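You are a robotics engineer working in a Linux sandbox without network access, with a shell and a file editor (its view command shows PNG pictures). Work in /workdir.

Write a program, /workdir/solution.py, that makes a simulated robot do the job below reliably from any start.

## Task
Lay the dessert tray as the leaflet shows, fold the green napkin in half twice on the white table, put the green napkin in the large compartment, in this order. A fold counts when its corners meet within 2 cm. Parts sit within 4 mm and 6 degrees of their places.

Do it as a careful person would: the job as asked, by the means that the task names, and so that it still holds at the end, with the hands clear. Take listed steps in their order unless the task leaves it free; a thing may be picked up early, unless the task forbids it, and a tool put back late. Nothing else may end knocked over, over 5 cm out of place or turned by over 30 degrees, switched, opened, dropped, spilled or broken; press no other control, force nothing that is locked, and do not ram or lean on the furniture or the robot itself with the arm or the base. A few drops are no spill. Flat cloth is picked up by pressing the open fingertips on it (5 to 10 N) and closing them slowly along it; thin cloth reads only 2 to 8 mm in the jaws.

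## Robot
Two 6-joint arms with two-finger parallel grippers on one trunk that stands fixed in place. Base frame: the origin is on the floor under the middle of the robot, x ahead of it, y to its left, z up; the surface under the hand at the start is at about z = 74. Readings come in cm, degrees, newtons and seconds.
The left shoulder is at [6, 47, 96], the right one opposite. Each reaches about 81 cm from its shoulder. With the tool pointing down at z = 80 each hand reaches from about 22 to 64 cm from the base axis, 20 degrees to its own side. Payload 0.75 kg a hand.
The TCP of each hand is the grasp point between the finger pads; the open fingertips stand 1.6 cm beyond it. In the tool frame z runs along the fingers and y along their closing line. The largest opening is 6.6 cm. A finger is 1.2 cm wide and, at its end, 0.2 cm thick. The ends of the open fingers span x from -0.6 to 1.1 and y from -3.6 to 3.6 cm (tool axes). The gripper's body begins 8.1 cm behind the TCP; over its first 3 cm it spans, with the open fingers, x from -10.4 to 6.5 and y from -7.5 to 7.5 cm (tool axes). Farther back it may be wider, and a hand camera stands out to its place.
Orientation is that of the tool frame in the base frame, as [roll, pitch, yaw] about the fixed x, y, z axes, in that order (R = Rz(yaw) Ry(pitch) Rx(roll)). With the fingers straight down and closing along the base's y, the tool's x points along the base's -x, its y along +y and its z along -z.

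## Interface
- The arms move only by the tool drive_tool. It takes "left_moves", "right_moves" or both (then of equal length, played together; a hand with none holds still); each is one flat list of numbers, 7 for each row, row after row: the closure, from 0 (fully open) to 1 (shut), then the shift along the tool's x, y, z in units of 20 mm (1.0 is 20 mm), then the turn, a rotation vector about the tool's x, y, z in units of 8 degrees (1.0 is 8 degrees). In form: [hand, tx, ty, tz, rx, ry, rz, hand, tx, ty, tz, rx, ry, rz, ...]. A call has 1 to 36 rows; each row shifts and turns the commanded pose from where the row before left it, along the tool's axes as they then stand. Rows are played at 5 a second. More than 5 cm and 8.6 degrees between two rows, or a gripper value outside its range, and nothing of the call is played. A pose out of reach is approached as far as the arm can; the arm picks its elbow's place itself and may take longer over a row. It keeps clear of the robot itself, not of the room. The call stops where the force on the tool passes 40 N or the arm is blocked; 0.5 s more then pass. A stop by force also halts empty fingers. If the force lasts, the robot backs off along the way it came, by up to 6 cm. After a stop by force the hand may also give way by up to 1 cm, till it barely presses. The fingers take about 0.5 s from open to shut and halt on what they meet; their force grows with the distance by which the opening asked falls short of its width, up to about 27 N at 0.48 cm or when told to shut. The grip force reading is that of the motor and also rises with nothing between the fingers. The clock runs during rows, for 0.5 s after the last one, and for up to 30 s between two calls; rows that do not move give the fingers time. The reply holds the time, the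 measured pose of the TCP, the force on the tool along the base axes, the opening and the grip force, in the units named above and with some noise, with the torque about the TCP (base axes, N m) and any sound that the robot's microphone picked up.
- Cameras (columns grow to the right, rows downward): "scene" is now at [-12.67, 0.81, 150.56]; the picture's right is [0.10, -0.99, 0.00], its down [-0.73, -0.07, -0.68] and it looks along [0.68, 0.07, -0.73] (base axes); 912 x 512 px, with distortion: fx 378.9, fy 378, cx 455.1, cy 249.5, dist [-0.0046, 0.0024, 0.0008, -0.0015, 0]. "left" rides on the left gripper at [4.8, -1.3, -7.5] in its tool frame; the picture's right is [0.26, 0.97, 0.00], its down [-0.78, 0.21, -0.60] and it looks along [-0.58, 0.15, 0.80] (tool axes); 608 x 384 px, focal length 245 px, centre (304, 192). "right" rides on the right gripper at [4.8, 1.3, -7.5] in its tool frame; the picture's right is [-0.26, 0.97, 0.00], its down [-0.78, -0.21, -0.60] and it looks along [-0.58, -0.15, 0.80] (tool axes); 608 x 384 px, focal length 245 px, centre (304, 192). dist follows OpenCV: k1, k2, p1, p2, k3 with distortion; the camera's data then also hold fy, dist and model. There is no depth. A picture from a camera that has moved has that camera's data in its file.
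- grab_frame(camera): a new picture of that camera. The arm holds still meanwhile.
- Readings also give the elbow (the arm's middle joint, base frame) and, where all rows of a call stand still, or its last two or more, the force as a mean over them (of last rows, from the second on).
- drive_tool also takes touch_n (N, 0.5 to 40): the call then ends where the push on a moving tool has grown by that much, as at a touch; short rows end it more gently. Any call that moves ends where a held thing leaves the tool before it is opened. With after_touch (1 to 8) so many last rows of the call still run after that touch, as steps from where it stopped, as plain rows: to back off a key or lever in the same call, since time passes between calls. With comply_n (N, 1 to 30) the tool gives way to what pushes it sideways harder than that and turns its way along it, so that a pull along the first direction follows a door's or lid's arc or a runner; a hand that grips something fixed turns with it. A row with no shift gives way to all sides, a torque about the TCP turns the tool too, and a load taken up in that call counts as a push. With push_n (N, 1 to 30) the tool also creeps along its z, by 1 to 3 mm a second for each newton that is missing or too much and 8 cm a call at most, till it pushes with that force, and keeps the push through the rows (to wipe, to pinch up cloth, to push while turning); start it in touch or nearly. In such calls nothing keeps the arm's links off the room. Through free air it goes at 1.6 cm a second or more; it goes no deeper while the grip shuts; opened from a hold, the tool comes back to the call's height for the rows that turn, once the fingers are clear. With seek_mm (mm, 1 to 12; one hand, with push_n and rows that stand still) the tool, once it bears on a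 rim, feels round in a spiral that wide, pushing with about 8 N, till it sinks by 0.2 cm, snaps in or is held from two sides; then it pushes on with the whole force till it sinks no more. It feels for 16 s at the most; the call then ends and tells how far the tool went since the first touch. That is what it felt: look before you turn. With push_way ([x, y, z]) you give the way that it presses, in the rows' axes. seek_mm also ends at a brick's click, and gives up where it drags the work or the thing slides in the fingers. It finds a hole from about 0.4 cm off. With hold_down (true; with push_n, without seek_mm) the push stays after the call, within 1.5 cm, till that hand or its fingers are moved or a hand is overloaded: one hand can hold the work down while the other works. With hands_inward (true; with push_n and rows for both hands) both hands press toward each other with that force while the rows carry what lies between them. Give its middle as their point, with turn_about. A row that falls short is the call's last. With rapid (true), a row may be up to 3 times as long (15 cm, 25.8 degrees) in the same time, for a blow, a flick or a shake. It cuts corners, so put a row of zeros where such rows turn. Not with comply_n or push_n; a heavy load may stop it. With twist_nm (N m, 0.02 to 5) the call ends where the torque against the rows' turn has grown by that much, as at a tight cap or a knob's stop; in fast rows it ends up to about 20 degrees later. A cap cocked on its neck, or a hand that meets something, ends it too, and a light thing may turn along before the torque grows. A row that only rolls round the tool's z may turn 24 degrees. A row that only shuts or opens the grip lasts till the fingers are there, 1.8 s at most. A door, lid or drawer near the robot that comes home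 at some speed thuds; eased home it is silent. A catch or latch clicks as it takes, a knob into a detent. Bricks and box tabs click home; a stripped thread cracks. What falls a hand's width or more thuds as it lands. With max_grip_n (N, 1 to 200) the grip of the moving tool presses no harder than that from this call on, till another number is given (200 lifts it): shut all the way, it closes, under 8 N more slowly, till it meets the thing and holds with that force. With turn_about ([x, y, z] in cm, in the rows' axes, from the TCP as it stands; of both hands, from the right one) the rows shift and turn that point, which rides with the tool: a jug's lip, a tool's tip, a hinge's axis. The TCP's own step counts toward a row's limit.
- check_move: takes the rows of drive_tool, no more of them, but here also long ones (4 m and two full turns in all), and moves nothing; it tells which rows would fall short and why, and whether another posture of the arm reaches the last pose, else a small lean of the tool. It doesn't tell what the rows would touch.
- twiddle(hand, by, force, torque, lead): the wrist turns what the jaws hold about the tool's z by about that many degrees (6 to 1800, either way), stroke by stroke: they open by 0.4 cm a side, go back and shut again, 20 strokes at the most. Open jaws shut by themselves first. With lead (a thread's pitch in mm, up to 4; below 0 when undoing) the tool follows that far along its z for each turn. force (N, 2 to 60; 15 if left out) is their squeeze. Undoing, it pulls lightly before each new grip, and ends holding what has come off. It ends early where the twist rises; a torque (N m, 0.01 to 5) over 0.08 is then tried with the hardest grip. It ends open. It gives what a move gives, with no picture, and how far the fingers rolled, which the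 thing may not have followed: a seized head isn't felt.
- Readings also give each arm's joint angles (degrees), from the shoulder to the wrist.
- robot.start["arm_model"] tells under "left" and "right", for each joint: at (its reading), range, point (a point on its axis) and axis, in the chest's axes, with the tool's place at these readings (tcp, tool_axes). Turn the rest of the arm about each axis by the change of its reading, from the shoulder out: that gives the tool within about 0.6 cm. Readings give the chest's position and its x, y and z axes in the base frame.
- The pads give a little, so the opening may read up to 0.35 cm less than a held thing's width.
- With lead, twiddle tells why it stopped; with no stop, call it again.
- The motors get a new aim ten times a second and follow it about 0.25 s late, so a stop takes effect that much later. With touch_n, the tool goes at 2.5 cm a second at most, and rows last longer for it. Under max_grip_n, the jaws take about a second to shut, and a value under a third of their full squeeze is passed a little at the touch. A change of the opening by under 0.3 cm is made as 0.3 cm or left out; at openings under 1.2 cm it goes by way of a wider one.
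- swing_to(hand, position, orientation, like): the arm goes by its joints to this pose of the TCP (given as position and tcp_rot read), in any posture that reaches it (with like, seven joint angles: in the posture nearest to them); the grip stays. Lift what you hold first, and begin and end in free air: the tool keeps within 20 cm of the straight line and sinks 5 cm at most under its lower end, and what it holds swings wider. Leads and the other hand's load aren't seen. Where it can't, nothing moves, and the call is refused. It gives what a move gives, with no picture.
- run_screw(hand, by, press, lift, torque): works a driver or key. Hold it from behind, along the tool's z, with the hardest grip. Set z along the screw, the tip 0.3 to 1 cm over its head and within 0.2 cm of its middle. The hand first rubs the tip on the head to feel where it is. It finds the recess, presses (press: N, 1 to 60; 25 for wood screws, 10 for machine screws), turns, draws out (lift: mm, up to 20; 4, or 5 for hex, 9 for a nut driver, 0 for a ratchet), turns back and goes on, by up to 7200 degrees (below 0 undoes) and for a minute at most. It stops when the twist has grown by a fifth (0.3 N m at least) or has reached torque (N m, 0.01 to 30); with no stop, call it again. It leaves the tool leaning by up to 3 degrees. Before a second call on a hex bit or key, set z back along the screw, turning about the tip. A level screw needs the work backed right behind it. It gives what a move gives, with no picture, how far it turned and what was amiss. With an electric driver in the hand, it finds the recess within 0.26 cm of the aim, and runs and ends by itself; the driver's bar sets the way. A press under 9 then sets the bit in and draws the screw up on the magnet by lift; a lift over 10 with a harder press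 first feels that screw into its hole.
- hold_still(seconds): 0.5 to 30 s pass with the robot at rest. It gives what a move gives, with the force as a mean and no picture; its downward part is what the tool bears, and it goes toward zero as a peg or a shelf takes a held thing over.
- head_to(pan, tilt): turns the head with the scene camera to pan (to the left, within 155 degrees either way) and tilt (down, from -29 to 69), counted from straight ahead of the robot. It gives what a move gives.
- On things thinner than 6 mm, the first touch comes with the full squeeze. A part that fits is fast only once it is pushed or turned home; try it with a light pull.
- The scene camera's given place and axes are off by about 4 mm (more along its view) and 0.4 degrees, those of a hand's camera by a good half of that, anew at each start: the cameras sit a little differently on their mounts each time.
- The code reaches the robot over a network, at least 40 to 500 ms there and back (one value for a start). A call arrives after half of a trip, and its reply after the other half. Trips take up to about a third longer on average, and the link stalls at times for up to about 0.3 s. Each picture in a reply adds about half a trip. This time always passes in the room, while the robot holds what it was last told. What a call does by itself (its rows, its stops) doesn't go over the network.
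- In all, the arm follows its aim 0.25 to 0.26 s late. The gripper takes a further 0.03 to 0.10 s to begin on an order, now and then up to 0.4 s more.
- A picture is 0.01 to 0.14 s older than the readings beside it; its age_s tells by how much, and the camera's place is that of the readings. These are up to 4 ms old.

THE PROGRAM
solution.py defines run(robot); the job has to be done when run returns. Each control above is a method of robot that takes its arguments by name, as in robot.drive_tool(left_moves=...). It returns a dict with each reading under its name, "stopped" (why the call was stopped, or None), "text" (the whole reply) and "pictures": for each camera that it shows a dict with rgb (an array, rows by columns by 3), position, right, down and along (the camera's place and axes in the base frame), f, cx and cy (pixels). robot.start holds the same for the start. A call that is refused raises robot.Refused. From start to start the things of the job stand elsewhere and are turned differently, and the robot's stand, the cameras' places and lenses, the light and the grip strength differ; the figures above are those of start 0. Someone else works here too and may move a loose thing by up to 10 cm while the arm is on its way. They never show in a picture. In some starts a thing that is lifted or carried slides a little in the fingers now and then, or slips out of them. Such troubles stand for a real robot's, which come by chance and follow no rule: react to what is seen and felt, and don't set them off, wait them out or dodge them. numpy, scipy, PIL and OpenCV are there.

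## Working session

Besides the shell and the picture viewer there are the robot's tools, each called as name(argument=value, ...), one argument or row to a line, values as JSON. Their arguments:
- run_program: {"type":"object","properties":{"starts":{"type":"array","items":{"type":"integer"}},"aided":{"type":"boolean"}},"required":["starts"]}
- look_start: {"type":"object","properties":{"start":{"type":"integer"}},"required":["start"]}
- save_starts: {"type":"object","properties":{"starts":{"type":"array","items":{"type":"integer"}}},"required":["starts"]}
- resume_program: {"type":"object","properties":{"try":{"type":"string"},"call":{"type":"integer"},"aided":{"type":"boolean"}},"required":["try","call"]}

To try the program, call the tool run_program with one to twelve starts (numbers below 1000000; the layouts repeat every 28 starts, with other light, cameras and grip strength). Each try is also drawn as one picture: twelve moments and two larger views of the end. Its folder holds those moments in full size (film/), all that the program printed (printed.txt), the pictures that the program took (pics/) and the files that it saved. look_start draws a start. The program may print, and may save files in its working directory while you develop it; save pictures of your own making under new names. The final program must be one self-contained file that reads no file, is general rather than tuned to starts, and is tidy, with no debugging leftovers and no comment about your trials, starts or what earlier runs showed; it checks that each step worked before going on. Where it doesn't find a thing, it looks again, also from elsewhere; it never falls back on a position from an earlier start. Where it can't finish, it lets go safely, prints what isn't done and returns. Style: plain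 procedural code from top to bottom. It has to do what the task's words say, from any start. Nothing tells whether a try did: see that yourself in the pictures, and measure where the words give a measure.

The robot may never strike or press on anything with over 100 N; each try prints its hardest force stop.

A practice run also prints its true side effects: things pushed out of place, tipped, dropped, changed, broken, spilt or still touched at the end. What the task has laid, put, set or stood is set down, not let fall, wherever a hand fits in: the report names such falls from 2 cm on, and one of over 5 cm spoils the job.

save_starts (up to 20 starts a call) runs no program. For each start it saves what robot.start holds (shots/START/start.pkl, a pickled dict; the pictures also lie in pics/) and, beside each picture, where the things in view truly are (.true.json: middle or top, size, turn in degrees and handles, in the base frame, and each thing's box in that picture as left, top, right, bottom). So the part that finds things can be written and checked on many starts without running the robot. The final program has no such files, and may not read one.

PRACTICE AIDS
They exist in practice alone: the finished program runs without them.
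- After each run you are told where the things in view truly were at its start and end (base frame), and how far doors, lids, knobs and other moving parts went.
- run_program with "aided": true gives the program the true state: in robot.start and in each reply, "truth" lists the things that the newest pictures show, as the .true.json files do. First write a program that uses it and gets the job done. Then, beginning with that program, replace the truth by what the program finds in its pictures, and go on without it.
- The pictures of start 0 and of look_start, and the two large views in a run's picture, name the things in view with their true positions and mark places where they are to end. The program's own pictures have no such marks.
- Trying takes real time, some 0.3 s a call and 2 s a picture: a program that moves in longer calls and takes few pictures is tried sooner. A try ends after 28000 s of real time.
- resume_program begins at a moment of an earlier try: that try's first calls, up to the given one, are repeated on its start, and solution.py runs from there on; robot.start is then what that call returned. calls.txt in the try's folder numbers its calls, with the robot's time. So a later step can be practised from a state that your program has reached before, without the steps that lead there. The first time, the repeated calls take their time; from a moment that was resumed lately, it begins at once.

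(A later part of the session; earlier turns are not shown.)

```bash
cd /workdir/dev; ls -la; wc -l p*.py x*.py; cat p5_cloth.py
```

```text
total 13440
drwxr-xr-x 5 agent agent    4096 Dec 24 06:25 .
drwxr-xr-x 7 agent agent    4096 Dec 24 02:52 ..
drwxr-xr-x 2 agent agent    4096 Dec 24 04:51 __pycache__
-rw-r--r-- 1 agent agent 1328182 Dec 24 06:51 a.png
-rw-r--r-- 1 agent agent  700738 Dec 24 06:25 b.png
-rw-r--r-- 1 agent agent  652618 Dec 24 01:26 c.png
drwxr-xr-x 2 agent agent    4096 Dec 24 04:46 cal
-rw-r--r-- 1 agent agent   47173 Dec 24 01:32 cal.pkl
-rw-r--r-- 1 agent agent    6688 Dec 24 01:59 cal6.pkl
-rw-r--r-- 1 agent agent 1676230 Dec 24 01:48 cal7.pkl
drwxr-xr-x 2 agent agent    4096 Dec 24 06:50 ck
-rw-r--r-- 1 agent agent    1332 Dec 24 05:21 cv.py
-rw-r--r-- 1 agent agent    2010 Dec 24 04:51 devrun.py
-rw-r--r-- 1 agent agent     869 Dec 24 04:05 e.py
-rw-r--r-- 1 agent agent    1016 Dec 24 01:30 fit0.py
-rw-r--r-- 1 agent agent    5272 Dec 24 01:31 fit1.py
-rw-r--r-- 1 agent agent    1495 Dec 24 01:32 fit2.py
-rw-r--r-- 1 agent agent     630 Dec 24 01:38 fit3.py
-rw-r--r-- 1 agent agent    1498 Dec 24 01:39 fit4.py
-rw-r--r-- 1 agent agent    1510 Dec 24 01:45 fit5.py
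-rw-r--r-- 1 agent agent    1495 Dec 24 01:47 fit6.py
-rw-r--r-- 1 agent agent     788 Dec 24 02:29 fr.py
-rw-r--r-- 1 agent agent     652 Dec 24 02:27 lg.py
-rw-r--r-- 1 agent agent    3070 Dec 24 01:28 lib0.py
-rw-r--r-- 1 agent agent 2142613 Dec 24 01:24 m0.png
-rw-r--r-- 1 agent agent 2258915 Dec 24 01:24 m1.png
-rw-r--r-- 1 agent agent 2261973 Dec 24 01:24 m2.png
-rw-r--r-- 1 agent agent 2269990 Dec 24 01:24 m3.png
-rw-r--r-- 1 agent agent    1603 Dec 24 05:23 mock.py
-rw-r--r-- 1 agent agent     320 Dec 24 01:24 mont.py
-rw-r--r-- 1 agent agent     512 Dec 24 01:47 off.py
-rw-r--r-- 1 agent agent   10885 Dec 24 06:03 old5a.txt
-rw-r--r-- 1 agent agent   10218 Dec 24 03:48 p1_arm.py
-rw-r--r-- 1 agent agent   12680 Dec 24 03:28 p2_see.py
-rw-r--r-- 1 agent agent   18245 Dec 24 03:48 p3_parts.py
-rw-r--r-- 1 agent agent   26290 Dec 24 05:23 p4_lay.py
-rw-r--r-- 1 agent agent   15773 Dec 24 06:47 p5_cloth.py
-rw-r--r-- 1 agent agent     663 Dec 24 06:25 pv.py
-rw-r--r-- 1 agent agent     284 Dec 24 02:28 rep.py
-rwxr-xr-x 1 agent agent     343 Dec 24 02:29 res.sh
-rw-r--r-- 1 agent agent    1110 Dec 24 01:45 sr.py
-rw-r--r-- 1 agent agent     800 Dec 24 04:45 sv.py
-rw-r--r-- 1 agent agent     669 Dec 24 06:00 sv2.py
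-rw-r--r-- 1 agent agent    1683 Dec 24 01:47 t1.py
-rw-r--r-- 1 agent agent    1086 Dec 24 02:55 t10.py
-rw-r--r-- 1 agent agent    1056 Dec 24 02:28 t11.py
-rw-r--r-- 1 agent agent     593 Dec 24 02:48 t12.py
-rw-r--r-- 1 agent agent    1168 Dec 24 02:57 t13.py
-rw-r--r-- 1 agent agent    1117 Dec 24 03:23 t14.py
-rw-r--r-- 1 agent agent    1401 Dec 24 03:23 t15.py
-rw-r--r-- 1 agent agent     519 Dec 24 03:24 t16.py
-rw-r--r-- 1 agent agent    1076 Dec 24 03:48 t17.py
-rw-r--r-- 1 agent agent    1145 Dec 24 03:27 t18.py
-rw-r--r-- 1 agent agent    1153 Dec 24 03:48 t19.py
-rw-r--r-- 1 agent agent    1645 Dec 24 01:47 t2.py
-rw-r--r-- 1 agent agent     776 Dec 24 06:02 t20.py
-rw-r--r-- 1 agent agent     428 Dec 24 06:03 t21.py
-rw-r--r-- 1 agent agent     284 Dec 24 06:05 t22.py
-rw-r--r-- 1 agent agent     317 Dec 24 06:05 t23.py
-rw-r--r-- 1 agent agent     575 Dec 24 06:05 t24.py
-rw-r--r-- 1 agent agent    1682 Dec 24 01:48 t3.py
-rw-r--r-- 1 agent agent    1151 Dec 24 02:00 t4.py
-rw-r--r-- 1 agent agent     651 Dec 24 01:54 t5.py
-rw-r--r-- 1 agent agent    1088 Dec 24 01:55 t6.py
-rw-r--r-- 1 agent agent    1408 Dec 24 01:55 t7.py
-rw-r--r-- 1 agent agent     766 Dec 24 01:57 t8.py
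-rw-r--r-- 1 agent agent     450 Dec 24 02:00 t9.py
-rw-r--r-- 1 agent agent    1229 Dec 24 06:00 top.py
-rw-r--r-- 1 agent agent     246 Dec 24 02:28 tr.py
-rw-r--r-- 1 agent agent     879 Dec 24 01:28 truth.py
-rw-r--r-- 1 agent agent     862 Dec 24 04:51 use.py
-rw-r--r-- 1 agent agent     590 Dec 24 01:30 util.py
-rw-r--r-- 1 agent agent     886 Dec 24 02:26 v.py
-rw-r--r-- 1 agent agent    2603 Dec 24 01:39 x1.py
-rw-r--r-- 1 agent agent     753 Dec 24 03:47 x2.py
-rw-r--r-- 1 agent agent     783 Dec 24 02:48 x3.py
-rw-r--r-- 1 agent agent    3943 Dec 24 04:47 x4.py
-rw-r--r-- 1 agent agent    2546 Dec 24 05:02 x5.py
-rw-r--r-- 1 agent agent    3064 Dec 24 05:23 x6.py
-rw-r--r-- 1 agent agent     763 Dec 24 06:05 x7.py
-rw-r--r-- 1 agent agent     927 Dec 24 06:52 x8.py
-rw-r--r-- 1 agent agent    2503 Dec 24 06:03 xc.py
-rw-r--r-- 1 agent agent     716 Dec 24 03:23 zj.py
-rw-r--r-- 1 agent agent     697 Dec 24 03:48 zm.py
   253 p1_arm.py
   263 p2_see.py
   338 p3_parts.py
   546 p4_lay.py
   297 p5_cloth.py
    13 pv.py
    41 x1.py
    15 x2.py
    18 x3.py
    70 x4.py
    36 x5.py
    47 x6.py
    12 x7.py
    13 x8.py
    38 xc.py
  2000 total
# ---------------------------------------------------------------- seeing the napkin

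SIZE = 32.0                                     # of the napkin
TIPS = np.array([0.38, 0.0, TIP])               # the middle of the fingertips (tool frame)
PINCH = 5.4                                     # opening from which cloth is pinched up
MARGIN = 1.0                                    # of cloth round each fingertip
PRESS = 0.4                                     # aiming so far under the table presses with 5 to 10 N
HAND_BODY = hand_points(0)[48:]


def cloth_map(pic, z=TABLE + 0.2):
    """The cells of the table that the napkin covers in this picture."""
    green = from_above(pic, pic["green"] * (pic["fingers"] == 0), z) > 0.12
    labels, count = ndimage.label(cv2.morphologyEx(np.uint8(green), cv2.MORPH_CLOSE, disc(0.75)))
    return ndimage.binary_fill_holes(labels == 1 + np.bincount(labels.ravel(), minlength=2)[1:].argmax())


def outline(cloth):
    """Points round the cloth, a cell apart."""
    rings = cv2.findContours(np.uint8(cloth), cv2.RETR_EXTERNAL, cv2.CHAIN_APPROX_NONE)[0]
    ring = MAP_ORIGIN + CELL * max(rings, key=len)[:, 0, ::-1]
    ring = ndimage.gaussian_filter1d(ring, 1.2, axis=0, mode="wrap")
    length = np.cumsum(norm(ring - np.roll(ring, 1, 0)))
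    return np.stack([np.interp(np.arange(0, length[-1], CELL), length, c, period=length[-1]) for c in ring.T], 1)


def cross(a, b):
    return a[..., 0] * b[..., 1] - a[..., 1] * b[..., 0]


def corners_of(ring):
    """The outline's corners: place, way inward, and how far each is from being sharp and square."""
    soft = ndimage.uniform_filter1d(ring, 5, axis=0, mode="wrap")
    a, b = np.roll(soft, 5, 0), np.roll(soft, -5, 0)
    u, v = unit(np.roll(soft, 14, 0) - a), unit(np.roll(soft, -14, 0) - b)
    angle = np.degrees(np.arctan2(cross(u, v), np.sum(u * v, 1))) * np.sign(-cross(ring, np.roll(ring, -1, 0)).sum()) % 360
    bend = norm(np.roll(ring, 10, 0) + np.roll(ring, -10, 0) - 2 * ring) * (angle < 150)
    found = []
    for k in np.flatnonzero((bend == ndimage.maximum_filter1d(bend, 17, mode="wrap")) & (bend > 1.5)):
        place = a[k] + u[k] * np.clip(cross(b[k] - a[k], v[k]) / cross(u[k], v[k]), -2, 0)
        found.append({"place": place, "inward": unit(u[k] + v[k]), "angle": angle[k], "index": k,
                      "blunt": norm(ring - place).min()})
    return found


def strays(ring, a, b):
    """How far the outline is, at the most, from the line between two places."""
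    return max(norm(ring - point).min() for point in np.linspace(a, b, 24)[1:-1])


def area(cloth):
    """How much of the table the napkin covers, as a share of its own size."""
    return cloth.sum() * (CELL / SIZE) ** 2


def stripe(pic, cloth, through, way, reach=4.0):
    """The points, from edge to edge, of the napkin's white stripe that runs this way near that place."""
    F, aside, along = rot_z(way)[:2, :2], np.arange(-reach - 0.75, reach + 0.8, CELL), np.arange(-22, 22, 2 * CELL)
    points = through + np.stack(np.meshgrid(along, aside, indexing="ij"), -1) @ F.T
    pale = np.log(0.06 + sample(pic["rgb"][..., 0], project(pic, np.dstack([points, np.full(points.shape[:2], TABLE + 0.3)]))))
    points = points[:, 3:-3]
    score = np.clip(pale[:, 3:-3] - np.maximum(pale[:, :-6], pale[:, 6:]), 0, 0.4) * on_map(cloth, points)
    jump = 0.03 * (np.arange(score.shape[1])[:, None] - np.arange(score.shape[1])) ** 2
    for k in range(1, len(score)):
        score[k] += (score[k - 1] - jump).max(1)
    path = [score[-1].argmax()]
    for row in score[-2::-1]:
        path.append((row - jump[path[-1]]).argmax())
    line = ndimage.zoom(ndimage.gaussian_filter1d(points[np.arange(len(path)), path[::-1]], 1.5, axis=0), (4, 1), order=1)
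    return line[on_map(cloth, line)]


# ---------------------------------------------------------------- handling cloth

def fingertips(hand):
    p, R = tcp(hand)
    return p + R @ TIPS


def holds_cloth(*hands):
    return all(S["closure"][hand] == 1 and width(hand) > 0.05 for hand in hands)


def hand_pose(hand, place, yaw, level_tips=False, opening=0.0):
    """The cost and the pose of the most upright hand whose fingertips are at that place."""
    options = []
    for lean in (0, 10, -10, 20, -20, 30, -30, 40, 48, 56):
        R = tool_axes(yaw, lean, None if level_tips else bearing(hand, place))
        p = place - R @ TIPS + 0.47 * abs(R[2, 0]) * UP
        body, spare = p + hand_points(opening)[12:] @ R.T, ease(hand, p, R)
        blocked = spare < 0 or (body[:, 2] < on_map(S["relief"], body)).any()
        options.append(((lean / 30) ** 2 + 4 * np.exp(-spare / 10) + 1000 * blocked, (p, R)))
    return min(options, key=lambda option: option[0])


def plan_pinch(hand, cloth, corner, turns=(0, 15, -15, 30, -30, 45, -45, 180, 150, -150)):
    """The cost, spot and yaw of the pinch nearest to a corner that has both fingertips well on the cloth."""
    depth = CELL * ndimage.distance_transform_edt(cloth)
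    spots = MAP_XY[(norm(MAP_XY - corner["place"]) < 9) & (depth > MARGIN)]
    plans = [(1000, None, None)]
    for turn in turns:
        yaw = heading(corner["inward"]) + turn
        tip = PINCH / 2 * rot_z(yaw)[:2, 1]
        good = spots[np.minimum(on_map(depth, spots + tip), on_map(depth, spots - tip)) > MARGIN]
        if len(good):
            spot = good[norm(good - corner["place"]).argmin()]
            cost = hand_pose(hand, at(spot, TABLE), yaw, True, OPENING)[0]
            plans.append((cost + norm(spot - corner["place"]) / 2 + min(abs(turn) / 45, 2), spot, yaw))
    return min(plans, key=lambda plan: plan[0])


def pinch(poses):
    """Press the open fingertips on the cloth and close them along it; tells whether it is held."""
    for hand in poses:
        S["closure"][hand] = 0.0
    travel({hand: within_reach(hand, p + 7 * UP - 2 * R[:, 2], R) for hand, (p, R) in poses.items()}, alone=False)
    for hand in poses:
        L.tag='above';pic=look(hand);L.tag=''
        S["closure"][hand] = 1 - PINCH / OPENING
    move({hand: [(p + 0.8 * UP, R)] for hand, (p, R) in poses.items()}, step=1.5, rest=1)
    f0={hand:S['reply'][hand+'_force'][2] for hand in poses}
    move({hand: [(p - PRESS * UP, R)] for hand, (p, R) in poses.items()}, step=0.5, rest=1)
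    f1={hand:[S['reply'][hand+'_force'][2]-f0[hand]] for hand in poses}
    light = [hand for hand in poses if f1[hand][0] < 4.5]
    if light:
        move({hand: [(tcp(hand)[0] - 0.3 * UP, tcp(hand)[1])] for hand in light}, rest=1)
    f1={hand:np.array(f1[hand]+[S['reply'][hand+'_force'][2]-f0[hand]]) for hand in poses}
    if set_jaws(poses, 0, 4):
        set_jaws(poses, 0)
    for hand in poses:
        S["pinched"][hand] = fingertips(hand)
    move({hand: [(tcp(hand)[0] + (2 + PRESS) * UP, R)] for hand, (p, R) in poses.items()}, step=1.0, rest=1)
    for hand, (p, R) in poses.items():
        L.tag='held';pic=look(hand);L.tag=''
        note("PINCH", hand, "yaw", int(heading(-R[:, 0])), "lean", int(np.degrees(np.arcsin(-R[2, 0]))), "f", f1[hand], S["pinched"][hand] - p - R @ TIPS, "w", width(hand))
    return holds_cloth(*poses)


def take_corner(hand, cloth, corner, **choice):
    cost, spot, yaw = plan_pinch(hand, cloth, corner, **choice)
    if cost >= 1000:
        return False
    S["twist"][hand] = wrap(yaw - heading(corner["inward"]))
    return pinch({hand: hand_pose(hand, at(spot, TABLE), yaw, True, OPENING)[1]})


def let_go(*hands):
    set_jaws(hands, PINCH, 3)
    move({hand: [(tcp(hand)[0] + 5 * UP - 2 * tcp(hand)[1][:, 2], tcp(hand)[1])] for hand in hands}, step=1.5)


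def guide(stops, step=2.0, rest=1):
    """Take the fingertips through places; each stop gives a hand's place and yaw. Tells whether the cloth is kept."""
    routes = {hand: [hand_pose(hand, *stop[hand])[1] for stop in stops] for hand in stops[0]}
    move({hand: way(hand, *route[0]) + route[1:] for hand, route in routes.items()}, step, rest)
    return holds_cloth(*routes)


def find_lane():
    """The y at which the right hand can work on the napkin clear of the tray."""
    S["relief"] = cv2.dilate(relief(without=NAPKIN), disc(1.5))
    rows = (MAP_XY[:, 0, 0] > S["edge"] + 2) & (MAP_XY[:, 0, 0] < S["edge"] + 30)
    taken = (S["relief"][rows] > TABLE).any(0) & (MAP_XY[0, :, 1] < 0)
    return max(MAP_XY[0, taken, 1].max(initial=-99) + 6.5, -10.0)


def trail():
    """Let the napkin hang from the left hand, then draw it out along the table, so that a corner trails."""
    start, out = np.array([S["edge"] + 7, S["lane"] + 2]), rot_z(68)[:2, 0]
    yaw = -100 + S["twist"]["left"]
    return (guide([{"left": (at(fingertips("left"), TABLE + 16), heading(-tcp("left")[1][:, 0]))}], 3.5, 0)
            and guide([{"left": (at(start + 6 * out, TABLE + 42), yaw)}], 3.5, 3)
            and guide([{"left": (at(start + far * out, TABLE + z), yaw)} for far, z in ((0, 39), (17, 22), (35, 3), (38, 1))], 2.5))


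def abreast(x, z, span):
    """A stop with both hands side by side, x beyond the table's edge and z above it."""
    return {hand: (np.array([S["edge"] + x, S["lane"] + span * (hand == "left"), TABLE + z]),
                   -45 * SIDE[hand] + S["twist"][hand]) for hand in SIDE}


def hang_and_lay(span):
    """Lift the napkin with both hands, hold it taut and lay it down away from the robot."""
    lifted = {hand: (at(fingertips(hand), TABLE + 16), heading(-tcp(hand)[1][:, 0])) for hand in SIDE}
    ok = guide([lifted], 3.0, 0) and guide([abreast(1, 33, span)], 3.0, 4)
    snapshot('hang')
    return ok and guide([abreast(x, z, span) for x, z in [(3, 29), (15, 17), (27, 5), (28, 1.5)]])


def ridge_options(hand, stop, flip, former):
    """The best ways for a hand to hold its end of a ridge of cloth: cost, lean, pose and the hand's points."""
    middle, way, span, wish = stop
    options, inward = [], -90 * SIDE[hand]
    for lean, roll in itertools.product(range(-32, 49, 8), [0] if former is None else range(-20, 51, 10)):
        F = rot_z(way - 90) @ rot_y(-roll)
        R = F @ tool_axes(inward + flip, lean, inward)
        p = middle + SIDE[hand] * span / 2 * F[:, 1] - R @ TIPS + 0.47 * abs(np.sin(np.radians(lean))) * UP
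        spare, body = ease(hand, p, R), p + HAND_BODY @ R.T
        blocked = spare < 0 or (body[:, 2] < on_map(S["relief"], body) + 0.5).any()
        cost = (lean / 40) ** 2 + ((roll - wish) / 25) ** 2 + 4 * np.exp(-spare / 8)
        if not blocked:
            options.append({"cost": cost + (0 if former is None else (lean - former) / 20) ** 2,
                            "lean": lean, "roll": roll, "pose": (p, R), "body": body})
    return options


def plan_ridge(stops):
    """The cost and the poses with which both hands take a ridge through stops (middle, way, length, roll)."""
    plans = []
    for flips in itertools.product((0, 180), repeat=2):
        total, leans, poses = 0, (None, None), {hand: [] for hand in SIDE}
        for stop in stops:
            pairs = [(left["cost"] + right["cost"] + ((left["roll"] - right["roll"]) / 20) ** 2, left, right)
                     for left, right in itertools.product(*map(ridge_options, SIDE, [stop] * 2, flips, leans))]
            walls = rot_z(stop[1]) @ np.column_stack([rot_y(tilt)[:, 0] for tilt in range(-50, 51, 10)])
            for cost, left, right in sorted(pairs, key=lambda pair: pair[0]):
                if ((left["body"] @ walls).min(0) - (right["body"] @ walls).max(0)).max() > 2:
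                    break
            else:
                break
            total, leans = total + cost, (left["lean"], right["lean"])
            poses["left"].append(left["pose"])
            poses["right"].append(right["pose"])
        else:
            rolls = [[inverse(hand, *pose)[5] for pose in poses[hand]] for hand in SIDE]
            plans.append((total + 1000 * (abs(np.diff(rolls)).max() > 150), poses))
    return min(plans, key=lambda plan: plan[0], default=(1000, {hand: [] for hand in SIDE}))


def fold_along(line, end, ways, insets=(1.5, 1.5), roll=40, stretch=0.3, hang=17.5):
    """Pinch both ends of a line, lift it till the halves hang together and lay them down toward the robot."""
    spots = [line[abs(norm(line - tip) - inset).argmin()] for tip, inset in zip(line[[0, -1]], insets)]
    middle, start, span = np.mean(spots, axis=0), heading(spots[1] - spots[0]), norm(spots[1] - spots[0])
    plans = []
    for way in ways:
        out = rot_z(way - 90)[:2, 0]
        stops = [(at(middle, TABLE), start, span, 0),
                 (at(0.8 * middle + 0.2 * (end + 19 * out), TABLE + 13), start + 0.2 * wrap(way - start), span + stretch, 0)]
        stops += [(at(end + far * out, TABLE + z), way, span + stretch, share * roll)
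                  for far, z, share in ((21, hang, 0.2), (18, 15.5, 0.4), (12, 13.5, 0.7), (7, 10, 1), (3, 5.5, 1), (0, 2, 1))]
        plans.append(plan_ridge(stops))
    cost, poses = min(plans, key=lambda plan: plan[0])
    note("FOLD", cost, spots, span, start);[note(h,np.array([R[:2,2] for p,R in poses[h]]).round(2).tolist(),[int(ease(h,*q)) for q in poses[h]]) for h in SIDE]
    if cost >= 1000 or not pinch({hand: poses[hand][0] for hand in SIDE}):
        let_go(*SIDE)
        return False
    move({hand: poses[hand][1:3] for hand in SIDE}, step=1.5, rest=5)
    snapshot('fhang')
    move({hand: poses[hand][3:] for hand in SIDE}, step=1.5, rest=1)
    snapshot('down')
    kept = holds_cloth(*SIDE)
    set_jaws(SIDE, 2.0, 2)
    move({hand: [(p - 5 * R[:, 2], R), (p - 6 * R[:, 2] + 6 * UP, R)] for hand in SIDE for p, R in poses[hand][-1:]}, step=1.2)
    return kept


def spread_out():
    """Open the napkin out; returns its middle stripe."""
    for _ in range(9):
        held = [hand for hand in SIDE if holds_cloth(hand)]
        park(*[hand for hand in SIDE if hand not in held])
        L.tag='state';pic = look("scene");L.tag=''
        cloth = cloth_map(pic)
        ring = outline(cloth)
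        corners = [corner for corner in corners_of(ring)
                   if all(norm(corner["place"] - fingertips(hand)[:2]) > 12 for hand in held)]
        note("STATE", held, area(cloth), [(c['place'].round().tolist(), int(c['angle'])) for c in corners])
        if held and (held == ["right"] or area(cloth) > 0.54):
            let_go(*held)
        elif area(cloth) > 0.54:
            middle = MAP_XY[cloth].mean(0)
            near = np.median(ring[(abs(ring[:, 1] - middle[1]) < 9) & (ring[:, 0] < middle[0]), 0])
            return stripe(pic, cloth, np.array([near + 14.5, middle[1]]), 90)
        elif not held:
            tips = corners + [{"place": p, "inward": unit(ring.mean(0) - p)} for p in ring[::20]]
            tip = min(tips, key=lambda tip: plan_pinch("left", cloth, tip)[0] - norm(tip["place"] - ring.mean(0)))
            if take_corner("left", cloth, tip):
                trail()
        else:
            hand, other = ("left", "right") if len(held) == 2 else ("right", "left")
            anchor, choice = fingertips(other)[:2], {"turns": [-45]} if len(held) == 2 else {}

            def cost(corner):
                far = norm(corner["place"] - anchor)
                fit = abs(far - 28) / 2 if len(held) == 2 else -far / 2
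                return fit + abs(corner["angle"] - 90) / 10 + 2 * corner["blunt"] + plan_pinch(hand, cloth, corner, **choice)[0] / 2

            corner = min(corners, key=cost, default=None)
            if corner is None or cost(corner) > 100:
                let_go(*held)
                continue
            if hand in held:
                let_go(hand)
            if take_corner(hand, cloth, corner, **choice):
                span = norm(fingertips("left") - fingertips("right"))
                hang_and_lay(span + 3 if len(held) == 1 else span + 0.5)
    raise Unfinished("the napkin could not be spread out")
```

```bash
cd /workdir/dev; cat p1_arm.py; cat xc.py; cat x7.py; cat x8.py; cat use.py; cat /workdir/solution.py
```

```text
"""Lay the dessert tray, fold the napkin in half twice and put it in the large compartment.

Lengths are in cm and angles in degrees; places are in the base frame unless said otherwise.
"""
import itertools

import cv2
import numpy as np
from scipy import ndimage
from scipy.optimize import least_squares
from scipy.spatial.transform import Rotation

TABLE = 74.0                                    # height of the table top
TIP = 1.6                                       # fingertips beyond the TCP
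OPENING = 6.6
SIDE = {"left": 1, "right": -1}
UP = np.array([0.0, 0.0, 1.0])
FLANGE = np.array([[0.0, 0, 1], [0, 1, 0], [-1, 0, 0]])     # tool axes in the last link
# Usual size of an arm's errors: joint offsets, camera shift and turn, base shift and tilt, link lengths.
ARM_ERRORS = np.array([0.8, 0.3, 0.3, 3, 1.5, 3] + [0.2] * 3 + [0.25] * 3 + [0.4, 0.4, 0.2, 0.35, 0.35, 0.15, 0.15])
NO_ERROR = np.zeros(19)

S = {}                                          # all that is known about the robot and the room


# ---------------------------------------------------------------- geometry

def rot_x(a):
    c, s = np.cos(np.radians(a)), np.sin(np.radians(a))
    return np.array([[1, 0, 0], [0, c, -s], [0, s, c]])


def rot_y(a):
    c, s = np.cos(np.radians(a)), np.sin(np.radians(a))
    return np.array([[c, 0, s], [0, 1, 0], [-s, 0, c]])


def rot_z(a):
    c, s = np.cos(np.radians(a)), np.sin(np.radians(a))
    return np.array([[c, -s, 0], [s, c, 0], [0, 0, 1]])


def rot_vec(v):
    return cv2.Rodrigues(np.radians(np.asarray(v, float)))[0]


def turn_of(R):
    return Rotation.from_matrix(R).as_rotvec(degrees=True)


def norm(v):
    return np.linalg.norm(v, axis=-1)


def unit(v):
    return v / np.maximum(norm(v), 1e-9)[..., None]


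def wrap(a, period=360):
    return (a + period / 2) % period - period / 2


def heading(v):
    return np.degrees(np.arctan2(v[1], v[0]))


def at(place, z):
    return np.array([place[0], place[1], z], float)


# ---------------------------------------------------------------- the arms

def shoulder(hand):
    return np.array([6.0, 47.0 * SIDE[hand], 96.0])


def bearing(hand, place):
    return heading(at(place, 0) - shoulder(hand))


def tool_axes(yaw, lean=0.0, toward=None):
    """Fingers down and camera facing yaw; then the fingers swing by lean, by default toward yaw."""
    toward = yaw if toward is None else toward
    return rot_z(toward) @ rot_y(-lean) @ rot_z(yaw - toward) @ np.diag([-1.0, 1, -1])


def forward(hand, q, error=NO_ERROR):
    """The tool's pose at these joint angles, on an arm that is built with these errors."""
    q = q + error[:6]
    upper = rot_x(error[15]) @ rot_y(error[16]) @ rot_z(q[0]) @ rot_y(q[1])
    fore = upper @ rot_y(q[2] - 90)
    R = fore @ rot_x(q[3]) @ rot_y(q[4]) @ rot_x(q[5]) @ FLANGE
    wrist = shoulder(hand) + error[12:15] + upper @ [6, 0, 30 + error[17]] + (30 + error[18]) * fore[:, 0]
    return wrist + 20 * R[:, 2], R


def inverse(hand, p, R):
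    """Joint angles for a pose; beyond the reach, those of the stretched arm."""
    wrist = p - 20 * R[:, 2] - shoulder(hand)
    upper, crank = np.hypot(30, 6), np.degrees(np.arctan2(6, 30))
    d = np.clip(norm(wrist), 5, upper + 29.999)
    rise = np.degrees(np.arcsin(wrist[2] / norm(wrist)))
    a = np.degrees(np.arccos((upper ** 2 + d * d - 900) / (2 * upper * d)))
    b = np.degrees(np.arccos((900 + d * d - upper ** 2) / (60 * d)))
    M = (rot_z(heading(wrist)) @ rot_y(b - rise)).T @ R @ FLANGE.T
    last = np.degrees([np.arctan2(M[1, 0], -M[2, 0]), np.arccos(np.clip(M[0, 0], -1, 1)),
                       np.arctan2(M[0, 1], M[0, 2])])
    return np.array([heading(wrist), 90 - rise - a - crank, a + b + crank, *last])


def ease(hand, p, R):
    """Degrees left to the nearest joint limit or stretched posture; below 0 the pose is unusable."""
    q = inverse(hand, p, R)
    return min(67.5 - q[1], q[1] + 70, q[2] - 44, 165 - q[2], 120 - abs(q[3]),
               q[4] - 10, 120 - q[4], 168 - abs(q[5]))


def read_joints(hand):
    R = Rotation.from_euler("xyz", S["reply"][hand + "_tcp_rot"], degrees=True).as_matrix()
    return inverse(hand, np.array(S["reply"][hand + "_position"], float), R)


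def tcp(hand):
    """The true pose of the tool: the readings, corrected by the errors that the calibration found."""
    return forward(hand, read_joints(hand), S["error"][hand])


def joints_for(hand, p, R):
    """What the joints read when the tool truly has this pose."""
    plain = inverse(hand, p, R)
    q = plain - S["error"][hand][:6]
    return q + plain - inverse(hand, *forward(hand, q, S["error"][hand]))


def width(hand):
    return S["reply"][hand + "_gripper_width"]


def drive(rows, **options):
    """Play rows for one or both hands; returns why the robot stopped, or None."""
    for first in range(0, len(next(iter(rows.values()))), 36):
        moves = {hand + "_moves": [float(v) for row in rows[hand][first:first + 36] for v in row]
                 for hand in rows}
        S["reply"] = S["robot"].drive_tool(**moves, **options)
        if S["reply"]["stopped"]:
            for hand in rows:
                S["lead"][hand] = np.zeros(6)
            return S["reply"]["stopped"]
    return None


def command_for(q, lead):
    """The command under which the soft joints rest at q, each having last moved in the sense of lead."""
    fore = np.sin(np.radians(q[1] + q[2]))
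    load = 0.37 * np.sin(np.radians(q[1] + 11)) + 0.36 * fore
    friction = np.array([0.13, 0.52 + 0.9 * load, 0.35, 0.12, 0.15, 0.18])
    return q + lead * friction - np.array([0, 1.9 * load, 0.4 * fore, 0, 0, 0])


def follow(paths, rest=0, spread=1, **options):
    """Take each hand through its list of poses, with at least spread rows from one to the next."""
    commands = {}
    for hand, poses in paths.items():
        q, lead = read_joints(hand), S["lead"][hand]
        commands[hand] = [command_for(q, lead)]
        for p, R in poses:
            goal = joints_for(hand, p, R)
            moving = abs(goal - q) > [0.05, 0.07, 0.08, 0.15, 0.15, 0.3]
            lead, q = np.where(moving, np.sign(goal - q), lead), np.where(moving, goal, q)
            commands[hand].append(command_for(q, lead))
        S["lead"][hand] = lead
    rows = {hand: [] for hand in paths}
    for k in range(len(next(iter(paths.values())))):
        for pieces in itertools.count(spread):
            new = {}
            for hand in paths:
                poses = [forward(hand, q) for q in np.linspace(*commands[hand][k:k + 2], pieces + 1)]
                new[hand] = [np.r_[S["closure"][hand], R0.T @ (p1 - p0) / 2, turn_of(R0.T @ R1) / 8]
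                             for (p0, R0), (p1, R1) in zip(poses, poses[1:])]
            if all(norm(row[1:4]) < 2.45 and norm(row[4:]) < 1.06 for hand in new for row in new[hand]):
                break
        for hand in paths:
            rows[hand] += new[hand]
    for hand in paths:
        rows[hand] += [[S["closure"][hand], 0, 0, 0, 0, 0, 0]] * rest
    return drive(rows, **options)


def move(goals, step=3.0, rest=0, **options):
    """Take each hand along straight lines through its waypoints, in step with the other hand."""
    paths = {hand: [tcp(hand)] for hand in goals}
    for k in range(len(next(iter(goals.values())))):
        legs = {hand: (goals[hand][k][0] - paths[hand][-1][0],
                       turn_of(paths[hand][-1][1].T @ goals[hand][k][1])) for hand in goals}
        n = int(np.ceil(max(max(norm(shift) / step, norm(turn) / 7.5, 0.5) for shift, turn in legs.values())))
        for hand, (shift, turn) in legs.items():
            p, R = paths[hand][-1]
            paths[hand] += [(p + shift * i / n, R @ rot_vec(turn * i / n)) for i in range(1, n + 1)]
    return follow({hand: path[1:] for hand, path in paths.items()}, rest, **options)


def settle(hand, goal, axis=None, point=(0, 0, 0), within=0.06, press=0.65):
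    """Creep a point of the tool forward along the axis onto the goal, or till it bears on something.

    Sideways it is steered by the wrist alone, whose joints stick the least. Returns how far it stays short.
    """
    asked, first = 0.0, None
    for _ in range(16):
        p, R = tcp(hand)
        ahead = R[:, 2] if axis is None else axis
        x, y, short = np.linalg.solve(np.column_stack([R[:, 0], R[:, 1], ahead]), goal - p - R @ point)
        first = short if first is None else first
        strain, aside = asked - (first - short), np.hypot(x, y)
        if strain > (press if short > 0.22 else 0.3) or short < 0.08 and aside < within:
            break
        step = np.clip(short, 0, 0.3) * (aside < max(2 * within, 0.3 * short))
        x, y = np.array([x, y]) * min(0.85, 0.4 / max(aside, 0.1))
        asked += step
        if drive({hand: [np.r_[S["closure"][hand], (step * ahead @ R + [x, y, 0]) / 2, np.degrees([-y, x, 0]) / 160]]}):
            return short
    if strain > 0.25:
        drive({hand: [np.r_[S["closure"][hand], (0.15 - strain) * ahead @ R / 2, 0, 0, 0]]})
    return short


def way(hand, p, R, count=4):
    """Waypoints to a pose, along which the wrist rolls the way round that its joint allows."""
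    p0, R0 = tcp(hand)
    roll0, roll1 = inverse(hand, p0, R0)[5], inverse(hand, p, R)[5]
    swing = turn_of((R0 @ rot_z(-roll0)).T @ R @ rot_z(-roll1))
    return [(p0 + t * (p - p0), R0 @ rot_z(-roll0) @ rot_vec(t * swing) @ rot_z(roll0 + t * (roll1 - roll0)))
            for t in np.arange(1, count + 1) / count]


def set_jaws(hands, opening, steps=1, **options):
    rows = {}
    for hand in hands:
        closures = np.linspace(S["closure"][hand], np.clip(1 - opening / OPENING, 0, 1), steps + 1)[1:]
        rows[hand] = [[c, 0, 0, 0, 0, 0, 0] for c in closures]
        S["closure"][hand] = closures[-1]
    return drive(rows, **options)


def park(*hands):
    """Lift the hands and take them to their own sides, out of the scene camera's view of the work."""
    goals = {}
    for hand in hands:
        p, R = tcp(hand)
        home = np.array([27.0, 67.0 * SIDE[hand], 100.0])
        if norm(p - home) > 3:
            goals[hand] = [(at(q, max(q[2], 95.0)), Q) for q, Q in [(p, R)] + way(hand, home, tool_axes(0))]
    if goals:
        move(goals, step=4.0)
import pickle,glob,os,time
START=int(os.getcwd().split('start')[-1].split('_')[0]) if 'start' in os.getcwd() else 0
def restore(robot):
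    f=f"/workdir/dev/ck/{START}_{robot.start['t']:.1f}.pkl"
    if os.path.exists(f): st=pickle.load(open(f,'rb'))
    else:
        fs=glob.glob(f"/workdir/dev/ck/{START}_*.pkl");f=min(fs,key=lambda f:abs(float(f.split('_')[-1][:-4])-robot.start['t']));print('nearest',f,robot.start['t']);st=pickle.load(open(f,'rb'))
    S.update(st);S.update(robot=robot,reply=robot.start)
def ck(tag):
    r=S['robot'].hold_still(seconds=0.5);S['reply']=r
    pickle.dump({a:b for a,b in S.items() if a not in('robot','reply')},open(f"/workdir/dev/ck/{START}_{r['t']:.1f}.pkl",'wb'));note('CHECKPOINT',tag,r['t'])
def snapshot(tag,*cams):
    L.tag=tag
    for c in cams or ['scene']: S['robot'].grab_frame(camera=c)
    L.tag='';t=L.truth[NAPKIN];note(tag,'open',t['lies_open'],'top',t['top_z'],np.array(t['own_corners']).round(1).tolist(),'w',width('left'),width('right'),'real',round(time.time()-L.t0))
    return np.array(t['own_corners'])
def quick_start(robot):
    begin(robot);S.update(pickle.load(open(f'/workdir/dev/cal/{START}.pkl','rb')))
    overview();T=L.truth;S['tray']=np.r_[T[TRAY]['centre'][:2],T[TRAY]['yaw']]
    for k,n in enumerate([GLASS,JUG,LID,CHERRY,MACARON,SPOON]):
        t=T[n];part=PARTS[n]
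        if t["centre"][1]<(-20 if k<2 else -14): continue
        pose=standing(at(t['centre'],TABLE),t['yaw']);o=[]
        for hand in SIDE:
            for lean in(0,20,40,55,-20,-40):
                for turn in ((0,180) if n==SPOON else range(0,360,20)):
                    p,R=grasp_pose(n,pose,lean,turn);e=ease(hand,p,R);o.append((abs(lean)/20+4*np.exp(-e/10)+1000*(e<0),hand,p,R))
        c,hand,p,R=min(o,key=lambda c:c[0])
        park(*[h for h in SIDE if h!=hand])
        g=from_tray([(-7,0.5,-7,7.4,7.4,0)[k],(-8.5,-8.5,-15,-15,-8.5,-15)[k],0.8]) if hand=='right' else np.array([62-5*k,82,74.3])
        g=g+(p[2]-TABLE)*UP;Q=rot_z(bearing(hand,g)-bearing(hand,p))@R
        S['closure'][hand]=0.0
        move({hand:[(at(tcp(hand)[0],max(88,tcp(hand)[0][2])),tcp(hand)[1])]+[within_reach(hand,at(q,max(88,q[2])),Z) for q,Z in way(hand,p-7*R[:,2],R)]+[(p,R)]},step=4.5)
        grip(hand,20)
        move({hand:[within_reach(hand,at(p,88),R),within_reach(hand,at(g,88),Q),within_reach(hand,g,Q)]},step=4.5)
        set_jaws([hand],OPENING)
    set_jaws(list(SIDE),OPENING,max_grip_n=200)
    note('cleared',S['reply']['t'],time.time()-L.t0)
def rect(cloth):
    m,s,a=cv2.minAreaRect(MAP_XY[cloth].astype(np.float32));k=round(a/90);return np.array(m),np.array(s[::-1] if k%2 else s),a-90*k
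def gaps(tag):
    park(*SIDE);C=snapshot(tag);note('GAPS',tag,np.array([norm(C[i]-C[j]) for i,j in((0,1),(1,2),(2,3),(3,0),(0,2),(1,3))]).round(1));ck(tag);return C
def main(robot):
    quick_start(robot);S.update(pinched={},twist={});S['lane']=max(find_lane(),-6);note('lane',S['lane'])
    line=spread_out();ck('spread')
    fold_along(line,np.array([max(35.5,S['edge']+5.5),S['lane']+10]),[90,100])
    gaps('fold1')
    pic=look('scene');cloth=cloth_map(pic);m,s,a=rect(cloth);note('rect',m,s,a)
    fold_along(stripe(pic,cloth,m,a),np.array([max(34,S['edge']+5),S['lane']+5]),[52,60,68])
    C=gaps('fold2')
def carry(spot,yaw,out,goal,way):
    """pinch at spot with yaw; out = heading from the closed to the open corner; lay it with out -> way"""
    if not pinch({'right':hand_pose('right',at(spot,TABLE),yaw,True,OPENING)[1]}): return let_go('right')
    o,w=rot_z(out)[:2,0],rot_z(way)[:2,0];y2=yaw+way-out
    guide([{'right':(at(spot-a*o,TABLE+z),yaw)} for a,z in((1,8),(6,15),(13,22))],1.5,3);snapshot('chang','scene','right')
    guide([{'right':(at(goal-20*w,TABLE+22),y2)}],1.5,4);snapshot('chang')
    guide([{'right':(at(goal-a*w,TABLE+z),y2)} for a,z in((19,19),(13,17),(7,12),(2,6),(0,1.5))],1.5);snapshot('cdown','scene','right')
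    let_go('right');gaps('carried')
def main(robot):
    restore(robot)
    pic=look('scene');cloth=cloth_map(pic);m=MAP_XY[cloth].mean(0);K=np.array(L.truth[NAPKIN]['own_corners'])[:,:2].mean(0);out=heading(K-m)
    spot=K-5.5*unit(K-m)
    carry(spot,out+90,out,np.array([33,-12]),-135)
"""use.py x4 [main]: write the dev stub and check for undefined names"""
import sys,glob,dis,builtins,types,os,devrun
parts=[os.path.basename(f)[:-3] for f in sorted(glob.glob('/workdir/dev/p[0-9]*.py'))]+['xc']+sys.argv[1].split(',')
g=devrun.load(*parts)
def walk(c):
    for i in dis.get_instructions(c):
        if i.opname in('LOAD_GLOBAL','LOAD_NAME') and i.argval not in g and not hasattr(builtins,i.argval) and i.argval!='L': print('UNDEFINED',i.argval,c.co_name)
    for k in c.co_consts:
        if isinstance(k,types.CodeType): walk(k)
for v in g.values():
    if isinstance(v,types.FunctionType) and v.__globals__ is g: walk(v.__code__)
open('/workdir/solution.py','w').write(f"import sys; sys.path.insert(0,'/workdir/dev')\nimport devrun\ndef run(robot): devrun.go(robot,{parts},'{sys.argv[2] if len(sys.argv)>2 else 'main'}')\n");print('ok',parts)
import sys; sys.path.insert(0,'/workdir/dev')
import devrun
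def run(robot): devrun.go(robot,['p1_arm', 'p2_see', 'p3_parts', 'p4_lay', 'p5_cloth', 'xc', 'x7', 'x8'],'main')
```

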